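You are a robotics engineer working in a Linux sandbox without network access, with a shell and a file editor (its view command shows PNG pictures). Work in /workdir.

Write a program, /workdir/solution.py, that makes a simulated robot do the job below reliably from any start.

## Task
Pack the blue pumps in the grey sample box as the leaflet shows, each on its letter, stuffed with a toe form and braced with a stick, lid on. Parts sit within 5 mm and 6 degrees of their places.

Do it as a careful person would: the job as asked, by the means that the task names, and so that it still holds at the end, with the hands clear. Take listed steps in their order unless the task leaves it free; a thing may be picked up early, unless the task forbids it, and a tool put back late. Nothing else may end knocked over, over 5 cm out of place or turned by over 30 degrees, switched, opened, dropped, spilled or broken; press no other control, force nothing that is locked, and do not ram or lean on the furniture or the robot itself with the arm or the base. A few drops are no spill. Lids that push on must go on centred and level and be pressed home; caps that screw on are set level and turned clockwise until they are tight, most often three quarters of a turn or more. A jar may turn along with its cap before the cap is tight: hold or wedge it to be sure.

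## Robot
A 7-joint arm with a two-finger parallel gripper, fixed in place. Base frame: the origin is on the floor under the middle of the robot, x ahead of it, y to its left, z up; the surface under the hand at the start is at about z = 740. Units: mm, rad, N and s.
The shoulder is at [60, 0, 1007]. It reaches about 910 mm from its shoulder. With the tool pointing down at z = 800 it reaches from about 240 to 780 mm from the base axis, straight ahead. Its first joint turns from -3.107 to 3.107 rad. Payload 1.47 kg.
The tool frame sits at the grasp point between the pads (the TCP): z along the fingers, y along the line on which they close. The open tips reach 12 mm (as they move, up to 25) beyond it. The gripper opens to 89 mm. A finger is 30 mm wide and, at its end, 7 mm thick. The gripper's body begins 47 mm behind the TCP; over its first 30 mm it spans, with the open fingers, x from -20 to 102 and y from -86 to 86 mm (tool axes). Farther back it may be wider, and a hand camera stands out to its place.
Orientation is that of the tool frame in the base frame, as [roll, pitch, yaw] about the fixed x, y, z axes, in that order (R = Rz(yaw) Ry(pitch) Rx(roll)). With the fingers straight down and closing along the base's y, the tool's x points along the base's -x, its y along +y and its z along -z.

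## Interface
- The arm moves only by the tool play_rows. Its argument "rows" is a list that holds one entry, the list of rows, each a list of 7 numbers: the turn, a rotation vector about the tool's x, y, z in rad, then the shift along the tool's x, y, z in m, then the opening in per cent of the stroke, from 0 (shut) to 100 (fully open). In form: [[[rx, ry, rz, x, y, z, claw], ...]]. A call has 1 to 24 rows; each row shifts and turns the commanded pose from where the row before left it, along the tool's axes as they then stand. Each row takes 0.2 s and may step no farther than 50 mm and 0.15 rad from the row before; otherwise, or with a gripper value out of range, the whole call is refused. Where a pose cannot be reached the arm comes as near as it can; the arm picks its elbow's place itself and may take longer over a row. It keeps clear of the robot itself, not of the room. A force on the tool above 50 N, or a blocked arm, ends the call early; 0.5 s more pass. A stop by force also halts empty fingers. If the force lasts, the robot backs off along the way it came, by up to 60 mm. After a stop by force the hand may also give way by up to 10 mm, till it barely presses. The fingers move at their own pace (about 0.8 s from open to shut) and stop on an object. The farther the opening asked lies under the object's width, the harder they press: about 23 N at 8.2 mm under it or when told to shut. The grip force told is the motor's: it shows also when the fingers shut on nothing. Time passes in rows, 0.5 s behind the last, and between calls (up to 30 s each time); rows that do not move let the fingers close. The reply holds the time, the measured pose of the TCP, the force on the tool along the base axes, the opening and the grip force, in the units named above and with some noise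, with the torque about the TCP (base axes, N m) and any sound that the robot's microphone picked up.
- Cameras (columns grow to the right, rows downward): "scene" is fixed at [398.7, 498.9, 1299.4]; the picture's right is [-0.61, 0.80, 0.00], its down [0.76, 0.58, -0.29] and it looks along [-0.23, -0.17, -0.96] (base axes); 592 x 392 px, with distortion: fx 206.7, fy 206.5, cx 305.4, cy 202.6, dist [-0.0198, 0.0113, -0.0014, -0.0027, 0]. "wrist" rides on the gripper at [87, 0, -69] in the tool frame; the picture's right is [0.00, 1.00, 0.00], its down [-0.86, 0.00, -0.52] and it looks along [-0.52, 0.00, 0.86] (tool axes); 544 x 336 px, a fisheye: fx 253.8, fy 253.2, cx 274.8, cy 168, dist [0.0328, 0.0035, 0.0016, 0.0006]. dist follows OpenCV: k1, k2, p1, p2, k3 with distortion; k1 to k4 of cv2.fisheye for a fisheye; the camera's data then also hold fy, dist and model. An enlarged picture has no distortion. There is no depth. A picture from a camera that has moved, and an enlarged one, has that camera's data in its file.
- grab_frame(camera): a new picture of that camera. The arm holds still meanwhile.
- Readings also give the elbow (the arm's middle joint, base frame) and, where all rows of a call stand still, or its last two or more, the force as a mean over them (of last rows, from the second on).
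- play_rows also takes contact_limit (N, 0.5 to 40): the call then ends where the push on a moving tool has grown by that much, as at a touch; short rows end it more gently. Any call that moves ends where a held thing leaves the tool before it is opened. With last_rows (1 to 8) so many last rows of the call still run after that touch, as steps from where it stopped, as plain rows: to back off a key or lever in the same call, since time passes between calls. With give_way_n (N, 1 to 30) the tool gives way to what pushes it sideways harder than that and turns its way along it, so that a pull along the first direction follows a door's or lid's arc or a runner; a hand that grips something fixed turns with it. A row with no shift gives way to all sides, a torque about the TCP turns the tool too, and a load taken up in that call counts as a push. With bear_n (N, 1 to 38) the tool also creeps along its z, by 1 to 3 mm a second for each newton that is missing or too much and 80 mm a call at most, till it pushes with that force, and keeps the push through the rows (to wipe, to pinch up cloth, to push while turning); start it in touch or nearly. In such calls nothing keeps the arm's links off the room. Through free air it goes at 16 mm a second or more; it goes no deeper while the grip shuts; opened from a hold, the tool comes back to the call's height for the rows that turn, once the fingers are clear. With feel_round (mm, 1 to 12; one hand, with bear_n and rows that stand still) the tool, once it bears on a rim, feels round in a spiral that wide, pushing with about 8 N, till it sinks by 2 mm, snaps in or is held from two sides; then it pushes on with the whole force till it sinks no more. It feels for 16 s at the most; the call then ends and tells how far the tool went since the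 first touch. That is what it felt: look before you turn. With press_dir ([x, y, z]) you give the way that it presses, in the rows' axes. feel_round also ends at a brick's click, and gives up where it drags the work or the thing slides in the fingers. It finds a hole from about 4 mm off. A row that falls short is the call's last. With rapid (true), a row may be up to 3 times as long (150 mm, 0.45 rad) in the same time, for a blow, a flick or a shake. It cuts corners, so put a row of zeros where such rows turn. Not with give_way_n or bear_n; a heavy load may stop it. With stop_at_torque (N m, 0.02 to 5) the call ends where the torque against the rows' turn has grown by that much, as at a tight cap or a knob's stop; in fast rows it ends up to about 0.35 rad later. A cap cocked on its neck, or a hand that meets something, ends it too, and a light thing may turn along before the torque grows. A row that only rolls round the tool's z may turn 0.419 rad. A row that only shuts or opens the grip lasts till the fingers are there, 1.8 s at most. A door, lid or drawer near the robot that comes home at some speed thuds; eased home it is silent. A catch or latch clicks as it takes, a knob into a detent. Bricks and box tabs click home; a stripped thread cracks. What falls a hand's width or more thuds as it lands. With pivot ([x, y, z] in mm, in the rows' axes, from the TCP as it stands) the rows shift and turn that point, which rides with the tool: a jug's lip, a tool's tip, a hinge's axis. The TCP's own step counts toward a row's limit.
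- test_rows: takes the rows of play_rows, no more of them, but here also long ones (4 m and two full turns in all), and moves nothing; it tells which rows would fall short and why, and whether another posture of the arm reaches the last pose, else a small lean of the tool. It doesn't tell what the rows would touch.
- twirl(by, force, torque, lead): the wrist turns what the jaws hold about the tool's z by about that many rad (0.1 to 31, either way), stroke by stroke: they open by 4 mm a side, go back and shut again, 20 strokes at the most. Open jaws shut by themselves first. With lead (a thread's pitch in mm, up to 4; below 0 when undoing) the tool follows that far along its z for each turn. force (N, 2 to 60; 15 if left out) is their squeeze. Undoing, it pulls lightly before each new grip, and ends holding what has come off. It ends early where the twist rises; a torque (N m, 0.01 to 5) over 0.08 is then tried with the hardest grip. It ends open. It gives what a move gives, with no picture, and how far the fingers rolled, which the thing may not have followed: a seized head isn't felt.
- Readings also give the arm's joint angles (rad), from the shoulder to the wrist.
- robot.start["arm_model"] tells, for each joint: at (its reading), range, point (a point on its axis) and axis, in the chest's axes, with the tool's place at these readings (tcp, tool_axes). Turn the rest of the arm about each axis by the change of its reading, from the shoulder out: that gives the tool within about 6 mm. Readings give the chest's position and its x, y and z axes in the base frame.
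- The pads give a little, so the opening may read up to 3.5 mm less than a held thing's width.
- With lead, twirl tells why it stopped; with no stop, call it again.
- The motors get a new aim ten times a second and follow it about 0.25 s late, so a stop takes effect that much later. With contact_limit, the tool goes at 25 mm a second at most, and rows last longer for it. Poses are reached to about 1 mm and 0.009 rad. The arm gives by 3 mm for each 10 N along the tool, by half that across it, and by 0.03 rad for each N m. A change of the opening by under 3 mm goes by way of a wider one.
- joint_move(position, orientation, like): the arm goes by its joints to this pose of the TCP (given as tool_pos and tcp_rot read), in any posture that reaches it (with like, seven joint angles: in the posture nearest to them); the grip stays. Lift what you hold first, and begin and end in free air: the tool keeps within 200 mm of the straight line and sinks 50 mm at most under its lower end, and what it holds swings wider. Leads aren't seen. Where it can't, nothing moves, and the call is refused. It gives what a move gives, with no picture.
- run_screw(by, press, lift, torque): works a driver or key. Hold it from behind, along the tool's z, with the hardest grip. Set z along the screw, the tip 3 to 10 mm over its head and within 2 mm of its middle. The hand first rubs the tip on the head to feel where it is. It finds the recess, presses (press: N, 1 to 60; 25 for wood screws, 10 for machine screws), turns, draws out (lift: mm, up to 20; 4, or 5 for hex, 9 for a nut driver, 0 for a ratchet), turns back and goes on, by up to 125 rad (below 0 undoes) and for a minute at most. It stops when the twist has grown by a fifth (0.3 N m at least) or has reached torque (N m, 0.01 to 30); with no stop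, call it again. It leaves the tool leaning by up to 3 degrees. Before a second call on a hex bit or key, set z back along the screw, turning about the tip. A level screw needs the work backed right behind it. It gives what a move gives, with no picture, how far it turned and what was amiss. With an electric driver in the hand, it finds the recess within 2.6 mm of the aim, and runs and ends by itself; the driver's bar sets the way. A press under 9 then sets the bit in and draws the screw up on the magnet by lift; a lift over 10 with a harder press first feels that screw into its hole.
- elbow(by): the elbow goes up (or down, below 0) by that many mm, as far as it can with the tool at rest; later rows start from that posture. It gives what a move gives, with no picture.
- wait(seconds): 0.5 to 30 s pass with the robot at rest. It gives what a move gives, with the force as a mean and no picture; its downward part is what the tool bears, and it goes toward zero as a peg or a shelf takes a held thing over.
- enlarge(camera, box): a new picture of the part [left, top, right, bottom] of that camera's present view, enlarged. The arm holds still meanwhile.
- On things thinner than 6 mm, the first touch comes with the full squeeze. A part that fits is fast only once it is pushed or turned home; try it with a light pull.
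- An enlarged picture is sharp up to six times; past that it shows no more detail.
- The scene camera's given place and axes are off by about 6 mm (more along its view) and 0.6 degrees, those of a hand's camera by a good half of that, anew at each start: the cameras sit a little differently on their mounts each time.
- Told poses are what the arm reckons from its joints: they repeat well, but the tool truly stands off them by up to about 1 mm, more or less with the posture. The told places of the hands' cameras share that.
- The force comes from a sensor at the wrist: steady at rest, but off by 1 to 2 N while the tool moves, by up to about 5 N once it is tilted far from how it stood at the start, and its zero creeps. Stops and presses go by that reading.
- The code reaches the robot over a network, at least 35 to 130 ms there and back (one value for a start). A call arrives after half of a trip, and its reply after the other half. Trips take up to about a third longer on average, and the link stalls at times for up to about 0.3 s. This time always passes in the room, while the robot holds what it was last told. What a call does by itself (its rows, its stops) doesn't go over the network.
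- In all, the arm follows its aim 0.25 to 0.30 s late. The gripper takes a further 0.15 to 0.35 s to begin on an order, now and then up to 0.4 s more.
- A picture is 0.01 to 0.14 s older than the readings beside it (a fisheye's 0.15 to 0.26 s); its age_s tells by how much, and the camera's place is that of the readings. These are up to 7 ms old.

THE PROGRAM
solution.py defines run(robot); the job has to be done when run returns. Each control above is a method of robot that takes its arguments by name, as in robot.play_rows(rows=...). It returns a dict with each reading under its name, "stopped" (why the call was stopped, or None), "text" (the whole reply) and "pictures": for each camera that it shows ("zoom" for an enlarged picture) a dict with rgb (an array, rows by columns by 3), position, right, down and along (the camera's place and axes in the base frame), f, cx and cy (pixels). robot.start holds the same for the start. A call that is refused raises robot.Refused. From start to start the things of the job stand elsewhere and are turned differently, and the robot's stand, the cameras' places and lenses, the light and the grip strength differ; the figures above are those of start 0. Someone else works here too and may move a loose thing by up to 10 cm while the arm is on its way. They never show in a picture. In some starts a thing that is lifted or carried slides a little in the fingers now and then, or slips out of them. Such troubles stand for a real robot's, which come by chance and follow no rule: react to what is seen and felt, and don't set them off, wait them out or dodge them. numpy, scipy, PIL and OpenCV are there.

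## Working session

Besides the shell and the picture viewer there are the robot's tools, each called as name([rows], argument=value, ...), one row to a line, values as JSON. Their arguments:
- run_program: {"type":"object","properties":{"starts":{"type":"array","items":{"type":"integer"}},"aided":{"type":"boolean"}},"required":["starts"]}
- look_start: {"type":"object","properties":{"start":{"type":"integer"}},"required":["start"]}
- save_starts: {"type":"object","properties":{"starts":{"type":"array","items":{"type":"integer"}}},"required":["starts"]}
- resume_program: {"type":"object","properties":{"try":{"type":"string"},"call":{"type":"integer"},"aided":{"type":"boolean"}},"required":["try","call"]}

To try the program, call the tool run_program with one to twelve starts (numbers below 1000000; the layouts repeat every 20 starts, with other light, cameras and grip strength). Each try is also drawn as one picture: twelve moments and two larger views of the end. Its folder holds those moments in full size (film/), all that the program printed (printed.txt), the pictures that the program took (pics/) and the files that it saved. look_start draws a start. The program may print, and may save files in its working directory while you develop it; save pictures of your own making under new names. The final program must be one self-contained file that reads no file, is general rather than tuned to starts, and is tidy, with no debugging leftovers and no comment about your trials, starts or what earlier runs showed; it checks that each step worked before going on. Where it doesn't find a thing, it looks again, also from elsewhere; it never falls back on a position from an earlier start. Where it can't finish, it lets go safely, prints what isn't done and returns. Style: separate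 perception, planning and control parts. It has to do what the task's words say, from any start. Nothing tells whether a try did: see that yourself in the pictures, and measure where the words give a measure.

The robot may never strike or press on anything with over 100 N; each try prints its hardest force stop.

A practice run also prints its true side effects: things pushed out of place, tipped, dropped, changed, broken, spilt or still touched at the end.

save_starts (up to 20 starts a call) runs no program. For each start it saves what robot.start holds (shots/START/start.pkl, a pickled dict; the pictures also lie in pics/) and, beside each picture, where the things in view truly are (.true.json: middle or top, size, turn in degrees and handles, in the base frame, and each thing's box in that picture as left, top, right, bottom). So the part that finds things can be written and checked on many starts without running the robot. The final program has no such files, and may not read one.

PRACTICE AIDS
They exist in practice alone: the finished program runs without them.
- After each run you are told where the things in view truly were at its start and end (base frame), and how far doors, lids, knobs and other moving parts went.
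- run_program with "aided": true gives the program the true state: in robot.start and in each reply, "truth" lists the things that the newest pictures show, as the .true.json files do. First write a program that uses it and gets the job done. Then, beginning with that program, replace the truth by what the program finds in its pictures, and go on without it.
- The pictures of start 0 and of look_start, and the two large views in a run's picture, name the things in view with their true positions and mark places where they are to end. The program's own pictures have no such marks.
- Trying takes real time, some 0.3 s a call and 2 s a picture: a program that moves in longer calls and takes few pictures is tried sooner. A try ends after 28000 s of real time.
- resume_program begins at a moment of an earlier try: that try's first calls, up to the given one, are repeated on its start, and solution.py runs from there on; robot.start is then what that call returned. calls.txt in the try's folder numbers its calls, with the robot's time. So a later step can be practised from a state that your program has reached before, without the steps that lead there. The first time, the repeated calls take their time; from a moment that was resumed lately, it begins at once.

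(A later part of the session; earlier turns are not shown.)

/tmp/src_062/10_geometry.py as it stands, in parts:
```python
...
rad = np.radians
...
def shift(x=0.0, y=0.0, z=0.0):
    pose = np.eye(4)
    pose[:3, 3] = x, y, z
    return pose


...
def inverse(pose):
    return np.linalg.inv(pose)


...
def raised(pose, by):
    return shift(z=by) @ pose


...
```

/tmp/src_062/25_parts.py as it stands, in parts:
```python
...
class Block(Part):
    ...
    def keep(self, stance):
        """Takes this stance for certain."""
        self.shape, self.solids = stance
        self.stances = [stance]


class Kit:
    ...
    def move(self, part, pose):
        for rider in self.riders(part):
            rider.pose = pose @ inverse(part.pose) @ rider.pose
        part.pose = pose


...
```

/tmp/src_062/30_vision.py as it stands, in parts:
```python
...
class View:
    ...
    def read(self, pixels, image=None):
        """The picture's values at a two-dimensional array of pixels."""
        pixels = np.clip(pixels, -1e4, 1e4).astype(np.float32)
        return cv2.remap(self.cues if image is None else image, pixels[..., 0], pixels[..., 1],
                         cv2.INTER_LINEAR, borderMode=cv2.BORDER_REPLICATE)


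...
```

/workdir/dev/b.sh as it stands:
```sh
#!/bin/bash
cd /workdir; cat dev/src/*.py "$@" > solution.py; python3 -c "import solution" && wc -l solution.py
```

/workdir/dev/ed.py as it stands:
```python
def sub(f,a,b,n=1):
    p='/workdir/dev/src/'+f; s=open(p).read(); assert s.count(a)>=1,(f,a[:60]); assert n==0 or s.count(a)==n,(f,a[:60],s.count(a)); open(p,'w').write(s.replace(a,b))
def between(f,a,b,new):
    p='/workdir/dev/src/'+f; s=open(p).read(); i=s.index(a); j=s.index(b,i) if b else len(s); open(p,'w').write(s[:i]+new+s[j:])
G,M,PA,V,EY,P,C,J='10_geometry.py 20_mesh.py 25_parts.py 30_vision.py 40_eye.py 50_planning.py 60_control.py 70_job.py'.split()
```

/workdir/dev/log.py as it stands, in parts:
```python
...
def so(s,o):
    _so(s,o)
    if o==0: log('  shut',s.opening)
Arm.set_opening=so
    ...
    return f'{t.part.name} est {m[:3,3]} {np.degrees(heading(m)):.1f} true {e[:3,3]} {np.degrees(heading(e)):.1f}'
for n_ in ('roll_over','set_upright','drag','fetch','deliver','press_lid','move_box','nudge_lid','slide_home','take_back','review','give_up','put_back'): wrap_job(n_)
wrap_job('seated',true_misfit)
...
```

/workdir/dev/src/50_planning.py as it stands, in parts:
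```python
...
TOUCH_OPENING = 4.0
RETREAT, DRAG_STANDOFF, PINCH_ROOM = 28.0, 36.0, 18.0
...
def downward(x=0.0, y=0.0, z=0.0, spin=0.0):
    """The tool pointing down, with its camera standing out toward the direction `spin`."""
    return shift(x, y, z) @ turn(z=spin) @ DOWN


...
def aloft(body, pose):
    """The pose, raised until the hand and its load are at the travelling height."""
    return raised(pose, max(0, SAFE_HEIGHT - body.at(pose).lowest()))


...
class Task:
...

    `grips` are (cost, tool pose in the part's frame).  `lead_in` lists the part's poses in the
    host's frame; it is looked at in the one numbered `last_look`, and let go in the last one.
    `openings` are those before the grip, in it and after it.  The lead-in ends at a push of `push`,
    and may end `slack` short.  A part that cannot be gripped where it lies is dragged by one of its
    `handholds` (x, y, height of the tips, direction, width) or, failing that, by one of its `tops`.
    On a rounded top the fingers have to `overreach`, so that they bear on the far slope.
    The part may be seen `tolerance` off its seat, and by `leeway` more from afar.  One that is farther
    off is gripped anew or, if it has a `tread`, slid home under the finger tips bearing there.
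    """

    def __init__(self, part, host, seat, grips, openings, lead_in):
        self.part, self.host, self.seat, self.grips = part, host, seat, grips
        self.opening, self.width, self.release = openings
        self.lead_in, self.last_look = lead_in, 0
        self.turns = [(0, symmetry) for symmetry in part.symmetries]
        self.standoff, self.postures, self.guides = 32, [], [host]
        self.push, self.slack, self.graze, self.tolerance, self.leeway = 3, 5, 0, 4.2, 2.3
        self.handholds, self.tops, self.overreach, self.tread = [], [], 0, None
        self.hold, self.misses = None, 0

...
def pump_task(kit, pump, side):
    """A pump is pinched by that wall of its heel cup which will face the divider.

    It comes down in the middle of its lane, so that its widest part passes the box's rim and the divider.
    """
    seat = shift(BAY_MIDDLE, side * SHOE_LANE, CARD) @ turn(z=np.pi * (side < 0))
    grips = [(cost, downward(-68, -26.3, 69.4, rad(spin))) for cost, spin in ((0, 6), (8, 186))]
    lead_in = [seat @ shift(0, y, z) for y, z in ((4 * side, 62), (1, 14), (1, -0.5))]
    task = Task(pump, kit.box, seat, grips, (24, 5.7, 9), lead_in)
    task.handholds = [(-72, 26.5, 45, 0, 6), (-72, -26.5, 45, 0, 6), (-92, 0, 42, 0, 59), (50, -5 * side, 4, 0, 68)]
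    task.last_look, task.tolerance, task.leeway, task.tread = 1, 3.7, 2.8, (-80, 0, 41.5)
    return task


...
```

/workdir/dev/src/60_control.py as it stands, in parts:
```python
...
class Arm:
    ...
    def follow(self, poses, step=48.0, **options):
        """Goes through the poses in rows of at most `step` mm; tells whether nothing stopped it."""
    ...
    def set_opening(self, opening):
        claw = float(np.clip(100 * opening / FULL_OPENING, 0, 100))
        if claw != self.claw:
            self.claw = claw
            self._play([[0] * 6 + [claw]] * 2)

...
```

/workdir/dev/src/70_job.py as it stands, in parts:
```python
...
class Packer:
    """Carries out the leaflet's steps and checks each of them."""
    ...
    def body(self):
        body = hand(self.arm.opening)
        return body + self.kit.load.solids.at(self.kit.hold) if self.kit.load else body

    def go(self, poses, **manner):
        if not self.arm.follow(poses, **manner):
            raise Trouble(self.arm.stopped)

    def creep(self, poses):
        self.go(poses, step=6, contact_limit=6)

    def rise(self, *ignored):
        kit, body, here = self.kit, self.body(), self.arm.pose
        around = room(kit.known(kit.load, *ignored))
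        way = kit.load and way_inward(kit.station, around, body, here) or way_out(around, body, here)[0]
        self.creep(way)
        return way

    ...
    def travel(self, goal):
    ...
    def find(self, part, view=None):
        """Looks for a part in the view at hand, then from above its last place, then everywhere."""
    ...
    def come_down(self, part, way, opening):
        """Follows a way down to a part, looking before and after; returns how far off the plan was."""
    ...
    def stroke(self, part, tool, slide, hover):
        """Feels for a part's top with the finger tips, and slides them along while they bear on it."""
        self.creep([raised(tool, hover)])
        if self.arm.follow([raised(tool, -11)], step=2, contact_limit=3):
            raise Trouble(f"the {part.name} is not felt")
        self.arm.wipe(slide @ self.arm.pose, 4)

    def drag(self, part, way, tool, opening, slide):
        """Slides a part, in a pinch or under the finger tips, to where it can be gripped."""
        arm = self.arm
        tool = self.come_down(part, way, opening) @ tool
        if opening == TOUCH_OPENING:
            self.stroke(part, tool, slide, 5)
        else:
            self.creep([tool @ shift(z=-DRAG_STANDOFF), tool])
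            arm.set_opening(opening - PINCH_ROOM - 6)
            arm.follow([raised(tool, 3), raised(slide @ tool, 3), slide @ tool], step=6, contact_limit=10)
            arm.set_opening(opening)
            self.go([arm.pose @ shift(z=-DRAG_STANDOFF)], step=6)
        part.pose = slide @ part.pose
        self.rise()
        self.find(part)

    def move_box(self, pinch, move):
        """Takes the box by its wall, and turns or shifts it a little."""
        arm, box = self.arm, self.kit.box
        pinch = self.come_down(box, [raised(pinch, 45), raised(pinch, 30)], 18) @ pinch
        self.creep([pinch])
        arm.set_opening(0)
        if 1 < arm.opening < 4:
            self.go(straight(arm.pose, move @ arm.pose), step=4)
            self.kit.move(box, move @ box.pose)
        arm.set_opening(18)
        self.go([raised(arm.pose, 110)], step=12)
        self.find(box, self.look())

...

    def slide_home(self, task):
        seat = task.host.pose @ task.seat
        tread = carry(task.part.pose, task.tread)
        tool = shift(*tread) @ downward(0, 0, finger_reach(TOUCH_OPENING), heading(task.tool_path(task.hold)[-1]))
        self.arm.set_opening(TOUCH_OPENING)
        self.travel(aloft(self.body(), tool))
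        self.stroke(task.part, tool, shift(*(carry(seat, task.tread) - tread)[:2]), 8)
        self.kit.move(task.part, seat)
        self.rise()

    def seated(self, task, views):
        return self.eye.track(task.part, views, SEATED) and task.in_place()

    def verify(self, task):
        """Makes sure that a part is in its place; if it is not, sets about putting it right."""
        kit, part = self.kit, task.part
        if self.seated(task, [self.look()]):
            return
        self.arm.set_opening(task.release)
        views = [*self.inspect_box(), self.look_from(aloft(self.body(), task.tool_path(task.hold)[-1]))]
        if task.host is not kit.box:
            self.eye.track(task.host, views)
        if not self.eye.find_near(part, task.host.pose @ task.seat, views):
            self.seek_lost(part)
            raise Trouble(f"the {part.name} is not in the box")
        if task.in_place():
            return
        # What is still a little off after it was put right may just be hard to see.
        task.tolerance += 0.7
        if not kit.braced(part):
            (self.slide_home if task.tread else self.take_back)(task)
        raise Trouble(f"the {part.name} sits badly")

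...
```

```bash
cd /workdir; for s in 206 212; do grep "SEATED\|PRINT\|TAKE\|SLIDE\|CRASH\|FAIL" runs/067_start$s/log.txt | cut -c1-120; echo; done
```

```text
[96|40] SEATED divider est [1.1 5.6 0.3] 0.1 true [-0.2  7.3  0. ] -0.0
[114|49] TAKE_BACK divider
[129|55] PRINT Once more: the divider sits badly.
[157|69] SEATED divider est [0.8 2.3 0.1] -0.1 true [-0.9  2.3  0. ] -0.0
[203|91] SEATED left pump est [ 4.5  0.6 -0. ] 0.4 true [4.7 1.5 0.5] -0.0
[222|101] SLIDE_HOME left pump
[238|109] PRINT Once more: the left pump sits badly.
[239|111] SEATED left pump est [4.  0.7 0.2] 0.3 true [4.7 1.5 0.5] -0.0
[292|134] SEATED right pump est [ 4.9 -0.5 -0.2] 0.7 true [ 5.1 -1.9  0.5] 1.0
[311|144] SLIDE_HOME right pump
[327|152] PRINT Once more: the right pump sits badly.
[327|153] SEATED right pump est [ 4.3 -1.   0.1] 0.8 true [ 5.1 -1.9  0.5] 1.0
[398|187] SEATED toe form est [-3.   1.1  0.3] 2.5 true [-3.2  1.4 -0.5] 3.0
[398|188] SEATED left pump est [4.4 0.2 0.3] 0.4 true [4.7 1.5 0.5] -0.0
[443|208]   SLIDE toe form [-0.6  0.5  4.2] at [162. 106.  24.] tilt 2
[448|211] SEATED toe form est [-5.2  3.  -0. ] 1.0 true [-5.3  1.2  0.5] 0.0
[469|222] TAKE_BACK toe form
[485|229] PRINT Once more: the toe form sits badly.
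[510|240]   SLIDE toe form [0.2 0.3 4.6] at [162. 111.  23.] tilt 0
[515|243] SEATED toe form est [-0.7  1.2 -0.1] -0.4 true [-0.4  0.5 -0.5] -2.0
[515|244] SEATED right pump est [ 4.6 -1.   0.5] 1.0 true [ 5.1 -1.9  0.5] 1.0
[532|254] SLIDE_HOME right pump
[548|262] PRINT Once more: the right pump sits badly.
[548|263] SEATED right pump est [ 4.4 -1.1  0.2] 0.9 true [ 4.1 -1.8  0.5] 1.0
[605|284]   SLIDE stick [ 0.7 -0.3  4. ] at [258.  96.  43.] tilt 10
[610|287] SEATED stick est [0.1 1.7 0. ] 0.6 true [0.1 1.1 2.8] 1.0
[629|297] TAKE_BACK stick
[643|303] PRINT Once more: the stick sits badly.
[670|313]   SLIDE stick [-0.5 -0.7  2.4] at [257.  98.  41.] tilt 14
[675|316] SEATED stick est [-2.   0.8  0.2] 0.5 true [-1.7  0.3  0.5] 3.0
[731|337] PRINT Once more: the stick does not go in.
[761|350] SEATED stick est [-0.1  0.9 -0.5] 0.2 true [2.2 0.8 0.1] 2.0
[779|359] TAKE_BACK stick
[793|365] PRINT Once more: the stick sits badly.
[824|378] SEATED stick est [-0.9  1.4  0.1] 0.2 true [ 0.2  1.1 -0.2] 2.0
[946|430] SEATED carton est [0.2 0.7 2.4] 0.5 true [ 0.7 -1.3  1. ] 0.0
[966|440] TAKE_BACK carton
[977|446] PRINT Once more: the carton sits badly.
[998|459] SEATED carton est [0.8 0.2 2.1] -0.3 true [ 0.9 -0.3  1. ] -1.0
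[1047|482]   SLIDE sachet [ 0.1 -0.2  3.1] at [199. -99.  60.] tilt 0
[1051|485] SEATED sachet est [-0.7 -0.4 -1.3] 0.3 true [0.2 0.5 1. ] 0.0
[1071|495] TAKE_BACK sachet
[1083|501] PRINT Once more: the sachet sits badly.
[1100|511]   SLIDE sachet [-0.   0.   4.1] at [198. -98.  60.] tilt 0
[1104|514] SEATED sachet est [-0.7  0.3 -1.2] -0.4 true [-0.7  1.7  1. ] 0.0
[1120|521] SEATED divider est [0.  3.9 0.4] -0.1 true [0.1 2.2 0. ] -0.0
[1120|521] SEATED left pump est [4.4 0.3 0.6] 0.6 true [4.7 1.5 0.5] -0.0
[1120|521] SEATED right pump est [ 4.2 -0.6  0.5] 0.8 true [ 4.1 -1.8  0.5] 1.0
[1120|521] SEATED toe form est [-3.1  2.  -0. ] 1.8 true [-2.1  2.2 -0.5] 3.0
[1120|521] SEATED toe form est [ 0.1  0.9 -0.5] -1.9 true [ 1.6  0.2 -0.5] -2.0
[1120|521] SEATED stick est [-2.2  0.9 -0.7] 0.7 true [-1.7  0.3  0.5] 3.0
[1120|521] SEATED stick est [-0.8  1.  -0.6] 0.3 true [ 0.2  1.1 -0.2] 2.0
[1120|521] SEATED carton est [ 0.  -2.1  0.1] 0.3 true [ 0.9 -0.3  1. ] -1.0
[1120|521] SEATED sachet est [-1.2  0.5 -0.9] 0.1 true [-0.7  1.7  1. ] 0.0
[1120|521] CRASH Traceback (most recent call last):

[71|32]   SLIDE divider [1.1 0.3 4.7] at [ 62.  11. 142.] tilt 4
[99|45] SEATED divider est [0.1 6.9 0.1] 0.3 true [-0.6  7.3  0. ] 0.0
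[117|55] TAKE_BACK divider
[132|61] PRINT Once more: the divider sits badly.
[158|75] SEATED divider est [0.7 0.8 0.2] 0.2 true [1.1 0.8 0. ] 0.0
[186|88]   SLIDE left pump [-1.5  0.7  6.2] at [257.  20. 173.] tilt 4
[187|89]   SLIDE left pump [-1.3 -0.4  5.3] at [257.  20. 142.] tilt 7
[203|97] SEATED left pump est [4.7 2.  0.1] 0.3 true [5.4 1.1 0.5] 0.0
[222|107] SLIDE_HOME left pump
[237|115] PRINT Once more: the left pump sits badly.
[237|116] SEATED left pump est [3.4 1.7 0. ] 0.4 true [5.5 2.5 0.5] 0.0
[288|139] SEATED right pump est [ 4.5 -1.7 -0.3] -0.2 true [ 3.7 -3.5  0.5] 0.0
[307|149] SLIDE_HOME right pump
[323|157] PRINT Once more: the right pump sits badly.
[323|158] SEATED right pump est [ 2.7 -2.8  0.2] -0.6 true [ 3.7 -3.5  0.5] 0.0
[367|180] SEATED toe form est [-4.   0.7  0.2] -1.1 true [-4.   0.8  0.5] -0.0
[367|181] SEATED left pump est [4.9 1.7 0.4] 0.4 true [5.5 2.5 0.5] 0.0
[392|192] SLIDE_HOME left pump
[408|200] PRINT Once more: the left pump sits badly.
[409|202] SEATED left pump est [4.  2.1 0. ] 0.3 true [5.5 2.5 0.5] 0.0
[462|223]   SLIDE toe form [1.3 2.  2.9] at [160.  65.  24.] tilt 1
[467|226] SEATED toe form est [-4.5  1.8  0.1] 1.8 true [-4.   2.2  0.5] 1.0
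[485|236] TAKE_BACK toe form
[497|241] PRINT Once more: the fingers have not closed on the toe form.
[502|244] SEATED toe form est [-5.9 10.7  7.9] -1.7 true [-1.6  5.6 -0.5] -6.0
[521|254] TAKE_BACK toe form
[535|260] PRINT Once more: the toe form sits badly.
[561|271]   SLIDE toe form [1.3 0.7 3.3] at [161.  72.  23.] tilt 0
[566|274] SEATED toe form est [ 2.1  1.1 -0.3] 1.0 true [ 3.   1.3 -0.5] 1.0
[566|275] SEATED right pump est [ 3.7 -3.1 -0.1] -0.6 true [ 3.6 -3.5  0.5] -1.0
[581|285] SLIDE_HOME right pump
[597|293] PRINT Once more: the right pump sits badly.
[597|294] SEATED right pump est [ 3.2 -3.2  0.1] -0.9 true [ 3.6 -3.5  0.5] -1.0
[650|314]   SLIDE stick [ 1.  -0.3  5. ] at [254.  49.  43.] tilt 10
[655|317] SEATED stick est [ 0.3  1.5 -0.3] 0.7 true [-1.2  0.4  2.6] 2.0
[673|327] TAKE_BACK stick
[687|333] PRINT Once more: the stick sits badly.
[712|343]   SLIDE stick [ 1.3 -0.2  2.9] at [254.  49.  43.] tilt 10
[718|346] SEATED stick est [ 0.3  1.3 -0.3] 1.1 true [-1.2  0.4  2.6] 2.0
[783|371] SEATED stick est [-0.7  0.2 -0.2] 0.5 true [-0.2 -1.  -0.3] -4.0
[801|380] TAKE_BACK stick
[814|386] PRINT Once more: the stick sits badly.
[845|399] SEATED stick est [-0.7  0.5 -0.2] 0.1 true [-0.8 -0.3 -0.4] -5.1
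[966|451] SEATED carton est [ 0.9 -1.7  1.6] 0.6 true [ 1.  -1.9  1. ] 1.0
[986|461] TAKE_BACK carton
[997|467] PRINT Once more: the carton sits badly.
[1017|480] SEATED carton est [0.3 0.6 2.1] -0.4 true [0.5 0.3 1. ] -0.0
[1053|499]   SLIDE sachet [-0.   0.1  3.1] at [ 181. -143.   60.] tilt 0
[1056|502] SEATED sachet est [-0.3 -1.  -1.1] -0.0 true [ 0.1 -0.2  1. ] -0.0
[1078|512] TAKE_BACK sachet
[1089|518] PRINT Once more: the sachet sits badly.
[1106|528]   SLIDE sachet [ 0.6 -0.5  4.8] at [ 182. -141.   60.] tilt 0
[1110|531] SEATED sachet est [ 0.4  1.  -1. ] -1.0 true [0.3 2.7 1. ] -2.0
[1125|538] SEATED divider est [ 0.5  1.1 -0. ] 0.4 true [-0.3  0.9  0. ] 0.0
[1125|538] SEATED left pump est [4.7 1.8 1. ] 0.6 true [4.7 1.9 0.5] 0.0
[1125|538] SEATED right pump est [ 3.  -3.2  0.7] -0.6 true [ 4.3 -2.8  0.5] -1.0
[1125|538] SEATED toe form est [-4.1  1.7  0.9] -0.5 true [-3.9  2.2 -0.5] -0.0
[1125|538] SEATED toe form est [1.5 0.7 0.3] 0.7 true [ 2.2  0.6 -0.5] 1.0
[1125|538] SEATED stick est [-0.8  1.6 -0.7] 1.3 true [-1.2  0.4  2.6] 2.0
[1125|538] SEATED stick est [-0.6  0.5 -0.5] 0.3 true [-0.8 -0.3 -0.4] -5.1
[1125|538] SEATED carton est [-0.4  1.1  2.3] 2.1 true [-0.2  1.1  1. ] -0.0
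[1125|538] SEATED sachet est [ 0.9 -0.1 -1.3] -1.3 true [0.3 2.7 1. ] -2.0
[1125|538] CRASH Traceback (most recent call last):
```

```bash
cd /workdir; python3 - <<'E'
exec(open('dev/ed.py').read())
sub(P,'''    off is gripped anew or, if it has a `tread`, slid home under the finger tips bearing there.
''','''    off is gripped anew or, where there is no room for that, towed home in a pinch at its `brim`.
''')
sub(P,'self.overreach, self.tread =','self.overreach, self.brim =')
sub(P,'task.last_look, task.tolerance, task.leeway, task.tread = 1, 3.7, 2.8, (-80, 0, 41.5)','''task.last_look, task.tolerance, task.leeway = 1, 3.7, 2.8
    task.brim = downward(-76, -25.5, 86, rad(6))''')
between(J,'    def slide_home(self, task):','    def seated(self, task, views):','''    def tow_home(self, task):
        part, seat = task.part, task.host.pose @ task.seat
        self.arm.set_opening(16)
        self.travel(aloft(self.body(), part.pose @ task.brim))
        self.tow(part.pose @ task.brim, seat @ inverse(part.pose), 16)
        self.kit.move(part, seat)
        self.rise()

''')
sub(J,'(self.slide_home if task.tread else self.take_back)(task)','(self.take_back if task.brim is None else self.tow_home)(task)')
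sub(J,'task.tolerance += 0.7','task.tolerance += 0.5')
between(J,'    def drag(self, part, way','    def move_box(','''    def tow(self, tool, slide, opening):
        """Pinches a part, eases it off the ground and slides it along."""
        arm = self.arm
        self.creep([tool @ shift(z=-DRAG_STANDOFF), tool])
        arm.set_opening(opening - PINCH_ROOM - 6)
        arm.follow([raised(tool, 3), raised(slide @ tool, 3), slide @ tool], step=6, contact_limit=10)
        arm.set_opening(opening)
        self.go([arm.pose @ shift(z=-DRAG_STANDOFF)], step=6)

    def drag(self, part, way, tool, opening, slide):
        """Slides a part, in a pinch or under the finger tips, to where it can be gripped."""
        tool = self.come_down(part, way, opening) @ tool
        if opening == TOUCH_OPENING:
            self.stroke(part, tool, slide, 5)
        else:
            self.tow(tool, slide, opening)
        part.pose = slide @ part.pose
        self.rise()
        self.find(part)

''')
E
sed -i "s/'slide_home'/'tow_home'/" dev/log.py; sed -i "s/    if o==0: log/    if o<=0: log/" dev/log.py
cat > /tmp/H.py <<'E'
OFF={'left pump':(5,3),'right pump':(5,-3)}
_dl=Packer.deliver; DONE=set()
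def dl(s,t):
    if t in DONE or t.part.name not in OFF: return _dl(s,t)
    DONE.add(t); o=OFF[t.part.name]; keep=t.lead_in
    t.lead_in=keep[:-1]+[shift(*o)@keep[-1]]
    try: _dl(s,t)
    finally: t.lead_in=keep
Packer.deliver=dl
_pi2=Packer.put_in
def pi2(s,t):
    if t.part.name=='toe form': raise SystemError('stop')
    _pi2(s,t)
Packer.put_in=pi2
E
dev/b.sh dev/log.py /tmp/H.py
```

```text
2492 solution.py
```

run_program(starts=[206,212], aided=true)

```text
start 206: the program ran to its end; ended at 369 s after 187 calls; force stops 0; side effects: none; picture: runs/068_start206/film.png
truly, at the start (base frame, mm): sample box middle [520.0, 37.0, 787.0], turned -82.0 degrees; sample box lid middle [501.0, 325.0, 756.0], turned -2.0 degrees; box divider middle [360.0, 0.0, 775.0], turned -90.0 degrees; left blue pump middle [473.0, -296.0, 781.0], turned 179.0 degrees; pulp toe form middle [576.0, -248.0, 755.0], turned 173.0 degrees; shoe stick middle [676.0, -305.0, 759.0], turned 163.0 degrees; right blue pump middle [367.0, -306.0, 781.0], turned -176.0 degrees; pulp toe form middle [576.0, -365.0, 755.0], turned 175.0 degrees; shoe stick middle [717.0, -317.0, 759.0], turned 163.0 degrees; drying sachet middle [566.0, -434.0, 748.0], turned -94.0 degrees; heel tip carton middle [716.0, 249.0, 752.0], turned -165.0 degrees; stick rest middle [696.0, -311.0, 750.0], turned -107.0 degrees; flannel middle [456.0, -593.0, 757.0], its own corners [[350.0, -578.0, 742.0], [440.0, -631.0, 742.0], [558.0, -621.0, 741.0], [480.0, -529.0, 741.0]], 23% lying open; leaflet middle [722.0, 0.0, 963.0], turned -90.0 degrees
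truly, at the end (base frame, mm): sample box middle [521.0, 42.0, 787.0], turned -82.0 degrees; sample box lid middle [501.0, 325.0, 756.0], turned -2.0 degrees; box divider middle [520.0, 67.0, 777.0], turned 98.0 degrees; left blue pump middle [564.0, 75.0, 783.0], turned -167.0 degrees; pulp toe form middle [576.0, -248.0, 755.0], turned 173.0 degrees; right blue pump middle [367.0, -306.0, 781.0], turned -176.0 degrees; pulp toe form middle [576.0, -365.0, 755.0], turned 175.0 degrees; drying sachet middle [566.0, -434.0, 748.0], turned -94.0 degrees; heel tip carton middle [716.0, 249.0, 752.0], turned -165.0 degrees; leaflet middle [722.0, 0.0, 963.0], turned -90.0 degrees

start 212: the program ran to its end; ended at 420 s after 217 calls; force stops 0; side effects: none; picture: runs/068_start212/film.png
truly, at the start (base frame, mm): sample box middle [370.0, 357.0, 787.0], turned -41.0 degrees; sample box lid middle [126.0, 592.0, 756.0], turned 48.0 degrees; box divider middle [247.0, 264.0, 775.0], turned -46.0 degrees; left blue pump middle [553.0, 109.0, 781.0], turned -135.0 degrees; pulp toe form middle [572.0, 232.0, 755.0], turned -134.0 degrees; shoe stick middle [716.0, 201.0, 759.0], turned -128.0 degrees; right blue pump middle [478.0, 37.0, 781.0], turned -134.0 degrees; pulp toe form middle [632.0, 156.0, 755.0], turned -143.0 degrees; shoe stick middle [742.0, 235.0, 759.0], turned -128.0 degrees; drying sachet middle [694.0, 99.0, 748.0], turned -46.0 degrees; heel tip carton middle [332.0, 695.0, 752.0], turned -147.0 degrees; stick rest middle [729.0, 218.0, 750.0], turned -38.0 degrees; flannel middle [742.0, -97.0, 757.0], its own corners [[656.0, -161.0, 742.0], [757.0, -135.0, 742.0], [834.0, -45.0, 741.0], [714.0, -35.0, 741.0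]], 23% lying open; leaflet middle [510.0, 510.0, 963.0], turned -45.0 degrees
truly, at the end (base frame, mm): sample box middle [332.0, 392.0, 787.0], turned -39.0 degrees; sample box lid middle [126.0, 592.0, 756.0], turned 48.0 degrees; box divider middle [315.0, 407.0, 777.0], turned 141.0 degrees; left blue pump middle [342.0, 441.0, 783.0], turned -126.0 degrees; right blue pump middle [283.0, 368.0, 783.0], turned 56.0 degrees; pulp toe form middle [632.0, 156.0, 755.0], turned -143.0 degrees; shoe stick middle [742.0, 235.0, 759.0], turned -128.0 degrees; drying sachet middle [694.0, 99.0, 748.0], turned -46.0 degrees; heel tip carton middle [332.0, 695.0, 752.0], turned -147.0 degrees; leaflet middle [510.0, 510.0, 963.0], turned -45.0 degrees; stick rest middle [729.0, 218.0, 750.0], turned -38.0 degrees
```

```bash
cd /workdir; for s in 206 212; do grep "SEATED\|PRINT\|TOW\|SLIDE\|CRASH\|FAIL\|shut\|STOP" runs/068_start$s/log.txt | cut -c1-120; echo; done
```

```text
[60|25]   shut 2.4
[89|36]   STOP row 21: the force on the tool changed by as muc F [-0.3 -0.1  0.5] w 2.4
[95|40] SEATED divider est [0.5 2.5 0.3] -0.1 true [-0.9  2.3  0. ] -0.0
[108|48]   shut 6.1
[141|62] SEATED left pump est [ 5.4  4.  -0.2] 0.3 true [5.1 4.4 0.5] -0.0
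[160|72] TOW_HOME left pump
[168|76]   STOP row 10: the force on the tool changed by as muc F [-0.6 -0.1  0.7] w 16.0
[168|76] PRINT Once more: stopped in row 10: the force on the tool changed by as much as was asked; the c
[171|78] SEATED left pump est [5.9 4.2 0.2] 0.3 true [5.1 4.4 0.5] -0.0
[192|89] TOW_HOME left pump
[200|93]   STOP row 10: the force on the tool changed by as muc F [-0.6  0.1  0.7] w 16.0
[200|93] PRINT Once more: stopped in row 10: the force on the tool changed by as much as was asked; the c
[202|95] SEATED left pump est [6.1 4.3 0.3] 0.3 true [5.1 4.4 0.5] -0.0
[223|106] TOW_HOME left pump
[233|111]   shut 4.5
[234|112]   STOP row 5: the force on the tool changed by as much F [-0.2 -1.   0.7] w 4.5
[240|115] PRINT Once more: the left pump sits badly.
[240|116] SEATED left pump est [-1.8  8.4  0.1] 4.3 true [1.2 7.9 0.5] 4.0
[260|127] TOW_HOME left pump
[270|132]   shut 4.8
[272|133]   STOP row 5: the force on the tool changed by as much F [-0.2 -0.8  1. ] w 4.5
[276|136] PRINT Once more: the left pump sits badly.
[276|137] SEATED left pump est [-5.8  7.1  0.1] 5.2 true [-4.1  6.7  0.5] 5.0
[297|148] TOW_HOME left pump
[305|152]   STOP row 10: the force on the tool changed by as muc F [-1.2 -0.7  1.7] w 16.0
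[305|152] PRINT Once more: stopped in row 10: the force on the tool changed by as much as was asked; the c
[307|154] SEATED left pump est [-3.5  7.2  0.1] 5.1 true [-4.1  6.7  0.5] 5.0
[328|165] TOW_HOME left pump
[336|169]   STOP row 10: the force on the tool changed by as muc F [-0.6 -0.3  1.4] w 16.0
[336|169] PRINT Once more: stopped in row 10: the force on the tool changed by as much as was asked; the c
[338|171] SEATED left pump est [-3.4  6.9  0. ] 5.2 true [-4.1  6.7  0.5] 5.0
[358|182] TOW_HOME left pump
[366|186]   STOP row 10: the force on the tool changed by as muc F [-0.4  0.4  1.3] w 16.0
[366|186] PRINT Once more: stopped in row 10: the force on the tool changed by as much as was asked; the c
[366|186] PRINT Not done: the left pump is not packed. Still out of the box: lid, right pump, stick, stick

[64|29] PRINT Once more: the box is not where it was.
[76|36]   shut 2.6
[82|38]   SLIDE divider [ -0.1   0.3 110.1] at [63. 13. 35.] tilt 0
[82|38]   STOP row 18: the held thing left the tool; the comma F [ 0.4 -0.1 -0.1] w 0.0
[82|38] PRINT Once more: stopped in row 18: the held thing left the tool; the commanded pose is now the 
[101|50]   shut 2.6
[130|61]   STOP row 21: the force on the tool changed by as muc F [ 0.1 -0.2 -0.1] w 2.6
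[136|65] SEATED divider est [0.4 0.1 0.5] -0.2 true [-0.3  0.9  0. ] -0.0
[148|73]   shut 6.1
[181|88] SEATED left pump est [ 5.2  3.8 -0. ] 0.2 true [5.6 4.  0.5] 0.0
[200|98] TOW_HOME left pump
[209|103]   shut 4.8
[216|107] PRINT Once more: the left pump sits badly.
[216|108] SEATED left pump est [-1.6  4.2  0.3] 3.0 true [-0.4  4.3  0.5] 3.0
[236|119] TOW_HOME left pump
[244|123]   STOP row 10: the force on the tool changed by as muc F [0.4 0.4 0.5] w 16.0
[244|123] PRINT Once more: stopped in row 10: the force on the tool changed by as much as was asked; the c
[246|125] SEATED left pump est [-1.7  3.9  0.9] 3.0 true [-0.4  4.3  0.5] 3.0
[260|133]   shut 6.1
[292|144]   STOP row 10: the force on the tool changed by as muc F [ 0.5 -0.3 -2. ] w 5.8
[298|148] SEATED right pump est [-4.8  2.9 -0. ] -0.0 true [-5.1  2.1  0.5] 0.0
[316|158] TOW_HOME right pump
[326|163]   shut 4.8
[333|167] PRINT Once more: the right pump sits badly.
[333|168] SEATED right pump est [-5.7  2.4  0.2] 1.7 true [-5.7  1.5  0.5] 2.0
[353|179] TOW_HOME right pump
[361|183]   STOP row 10: the force on the tool changed by as muc F [ 0.2 -0.3  0.1] w 16.0
[361|183] PRINT Once more: stopped in row 10: the force on the tool changed by as much as was asked; the c
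[363|185] SEATED right pump est [-5.6  1.3  0.3] 1.6 true [-5.7  1.5  0.5] 2.0
[383|196] TOW_HOME right pump
[393|201]   shut 4.8
[399|205] PRINT Once more: the right pump sits badly.
[399|206] SEATED right pump est [-3.6  7.5  0.2] 6.1 true [ 0.4 -1.   0.5] 5.0
[420|217] CRASH Traceback (most recent call last):
```

```bash
cd /workdir; python3 - <<'E'
exec(open('dev/ed.py').read())
sub(P,'''    off is gripped anew or, where there is no room for that, towed home in a pinch at its `brim`.
''','''    off is gripped anew or, where there is no room for that, towed home by fingers spread in its `hollow`.
''')
sub(P,'self.overreach, self.brim =','self.overreach, self.hollow =')
sub(P,'task.brim = downward(-76, -25.5, 86, rad(6))','task.hollow = downward(-80, 0, 72)')
between(J,'    def tow_home(self, task):','    def seated(self, task, views):','''    def tow_home(self, task):
        part, arm, seat = task.part, self.arm, task.host.pose @ task.seat
        tool, goal = part.pose @ task.hollow, seat @ task.hollow
        arm.set_opening(TOUCH_OPENING)
        self.travel(aloft(self.body(), tool))
        self.creep([tool])
        arm.set_opening(27)
        arm.follow([raised(tool, 3), raised(goal, 3), goal], step=2, contact_limit=10)
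        arm.set_opening(TOUCH_OPENING)
        self.kit.move(part, arm.pose @ inverse(task.hollow))
        self.go([raised(arm.pose, RETREAT)], step=6)
        self.rise()

''')
sub(J,'task.brim is None','task.hollow is None')
between(J,'    def tow(self, tool, slide, opening):','    def move_box(','''    def drag(self, part, way, tool, opening, slide):
        """Slides a part, in a pinch or under the finger tips, to where it can be gripped."""
        arm = self.arm
        tool = self.come_down(part, way, opening) @ tool
        if opening == TOUCH_OPENING:
            self.stroke(part, tool, slide, 5)
        else:
            self.creep([tool @ shift(z=-DRAG_STANDOFF), tool])
            arm.set_opening(opening - PINCH_ROOM - 6)
            arm.follow([raised(tool, 3), raised(slide @ tool, 3), slide @ tool], step=6, contact_limit=10)
            arm.set_opening(opening)
            self.go([arm.pose @ shift(z=-DRAG_STANDOFF)], step=6)
        part.pose = slide @ part.pose
        self.rise()
        self.find(part)

''')
E
sed -i "s/    if o<=0: log('  shut',s.opening)/    if o<=0 or o==27: log('  shut',s.opening,s.reply['grip_force'])/" dev/log.py; echo "ATTEMPTS=3" >> /tmp/H.py; dev/b.sh dev/log.py /tmp/H.py
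```

```text
2494 solution.py
```

run_program(starts=[206,212], aided=true)

```text
start 206: the program ran to its end; ended at 270 s after 127 calls; force stops 0; side effects: none; picture: runs/069_start206/film.png
truly, at the start (base frame, mm): sample box middle [520.0, 37.0, 787.0], turned -82.0 degrees; sample box lid middle [501.0, 325.0, 756.0], turned -2.0 degrees; box divider middle [360.0, 0.0, 775.0], turned -90.0 degrees; left blue pump middle [473.0, -296.0, 781.0], turned 179.0 degrees; pulp toe form middle [576.0, -248.0, 755.0], turned 173.0 degrees; shoe stick middle [676.0, -305.0, 759.0], turned 163.0 degrees; right blue pump middle [367.0, -306.0, 781.0], turned -176.0 degrees; pulp toe form middle [576.0, -365.0, 755.0], turned 175.0 degrees; shoe stick middle [717.0, -317.0, 759.0], turned 163.0 degrees; drying sachet middle [566.0, -434.0, 748.0], turned -94.0 degrees; heel tip carton middle [716.0, 249.0, 752.0], turned -165.0 degrees; stick rest middle [696.0, -311.0, 750.0], turned -107.0 degrees; flannel middle [456.0, -593.0, 757.0], its own corners [[350.0, -578.0, 742.0], [440.0, -631.0, 742.0], [558.0, -621.0, 741.0], [480.0, -529.0, 741.0]], 23% lying open; leaflet middle [722.0, 0.0, 963.0], turned -90.0 degrees
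truly, at the end (base frame, mm): sample box middle [520.0, 37.0, 787.0], turned -82.0 degrees; sample box lid middle [501.0, 325.0, 756.0], turned -2.0 degrees; box divider middle [518.0, 61.0, 777.0], turned 98.0 degrees; left blue pump middle [555.0, 65.0, 783.0], turned -172.0 degrees; shoe stick middle [676.0, -305.0, 759.0], turned 163.0 degrees; right blue pump middle [467.0, 52.0, 783.0], turned 7.0 degrees; pulp toe form middle [576.0, -365.0, 755.0], turned 175.0 degrees; drying sachet middle [566.0, -434.0, 748.0], turned -94.0 degrees; heel tip carton middle [716.0, 249.0, 752.0], turned -165.0 degrees; leaflet middle [722.0, 0.0, 963.0], turned -90.0 degrees; stick rest middle [696.0, -311.0, 750.0], turned -107.0 degrees

start 212: the program ran to its end; ended at 296 s after 150 calls; force stops 0; side effects: none; picture: runs/069_start212/film.png
truly, at the start (base frame, mm): sample box middle [370.0, 357.0, 787.0], turned -41.0 degrees; sample box lid middle [126.0, 592.0, 756.0], turned 48.0 degrees; box divider middle [247.0, 264.0, 775.0], turned -46.0 degrees; left blue pump middle [553.0, 109.0, 781.0], turned -135.0 degrees; pulp toe form middle [572.0, 232.0, 755.0], turned -134.0 degrees; shoe stick middle [716.0, 201.0, 759.0], turned -128.0 degrees; right blue pump middle [478.0, 37.0, 781.0], turned -134.0 degrees; pulp toe form middle [632.0, 156.0, 755.0], turned -143.0 degrees; shoe stick middle [742.0, 235.0, 759.0], turned -128.0 degrees; drying sachet middle [694.0, 99.0, 748.0], turned -46.0 degrees; heel tip carton middle [332.0, 695.0, 752.0], turned -147.0 degrees; stick rest middle [729.0, 218.0, 750.0], turned -38.0 degrees; flannel middle [742.0, -97.0, 757.0], its own corners [[656.0, -161.0, 742.0], [757.0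, -135.0, 742.0], [834.0, -45.0, 741.0], [714.0, -35.0, 741.0]], 23% lying open; leaflet middle [510.0, 510.0, 963.0], turned -45.0 degrees
truly, at the end (base frame, mm): sample box middle [370.0, 356.0, 787.0], turned -41.0 degrees; sample box lid middle [126.0, 592.0, 756.0], turned 48.0 degrees; box divider middle [353.0, 373.0, 777.0], turned -42.0 degrees; left blue pump middle [379.0, 402.0, 783.0], turned -132.0 degrees; shoe stick middle [716.0, 201.0, 759.0], turned -128.0 degrees; right blue pump middle [320.0, 333.0, 783.0], turned 50.0 degrees; shoe stick middle [742.0, 235.0, 759.0], turned -128.0 degrees; heel tip carton middle [332.0, 695.0, 752.0], turned -147.0 degrees; leaflet middle [510.0, 510.0, 963.0], turned -45.0 degrees; stick rest middle [729.0, 218.0, 750.0], turned -38.0 degrees
```

```bash
cd /workdir; for s in 206 212; do grep "SEATED\|PRINT\|TOW\|SLIDE\|CRASH\|FAIL\|shut\|STOP" runs/069_start$s/log.txt | cut -c1-120 | awk -F'[][|]' '$2>135'; echo; done
```

```text
[138|62] SEATED left pump est [4.9 4.1 0.1] 0.3 true [4.9 3.4 0.5] -0.0
[158|72] TOW_HOME left pump
[168|77]   shut 25.9 0.0
[176|81] PRINT Once more: the left pump sits badly.
[178|83] SEATED left pump est [ 1.1 -1.9  0.3] -0.0 true [ 0.3 -1.   0.5] -0.0
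[192|91]   shut 6.1 26.9
[231|106] SEATED right pump est [-4.   3.   0.1] -0.5 true [-4.5  2.4  0.5] -1.0
[250|116] TOW_HOME right pump
[260|121]   shut 25.6 0.1
[269|125] PRINT Once more: the right pump sits badly.
[270|127] SEATED right pump est [-1.4  0.3  0.3] -0.6 true [-0.9 -0.1  0.5] -1.0
[270|127] CRASH Traceback (most recent call last):

[136|69]   shut 6.1 27.6
[151|74]   SLIDE left pump [-1.2  0.8  7.3] at [257.  20. 173.] tilt 5
[163|80]   STOP row 10: the force on the tool changed by as muc F [-0.2 -0.1 -0.8] w 5.8
[169|84] SEATED left pump est [5.  4.7 0.2] 0.2 true [5.6 4.  0.5] 0.0
[190|96] TOW_HOME left pump
[200|101]   shut 25.9 0.0
[208|105] PRINT Once more: the left pump sits badly.
[208|106] SEATED left pump est [-1.4 -0.1  0.1] -0.5 true [ 0.4 -0.6  0.5] -1.0
[221|114]   shut 6.1 26.9
[240|120]   SLIDE right pump [-0.7  0.8  7.2] at [168.  11. 206.] tilt 5
[253|125]   STOP row 11: the force on the tool changed by as muc F [ 0.4  0.1 -0.5] w 5.8
[258|129] SEATED right pump est [-4.4  2.6  0.1] -0.0 true [-5.1  2.1  0.5] 0.0
[277|139] TOW_HOME right pump
[287|144]   shut 25.6 0.1
[295|148] PRINT Once more: the right pump sits badly.
[296|150] SEATED right pump est [-0.9 -0.1  0.3] 0.4 true [-0.3 -0.3  0.5] 1.0
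[296|150] CRASH Traceback (most recent call last):
```

```bash
cd /workdir; cp -r dev/src /tmp/src_069; dev/b.sh dev/log.py
```

```text
2479 solution.py
```

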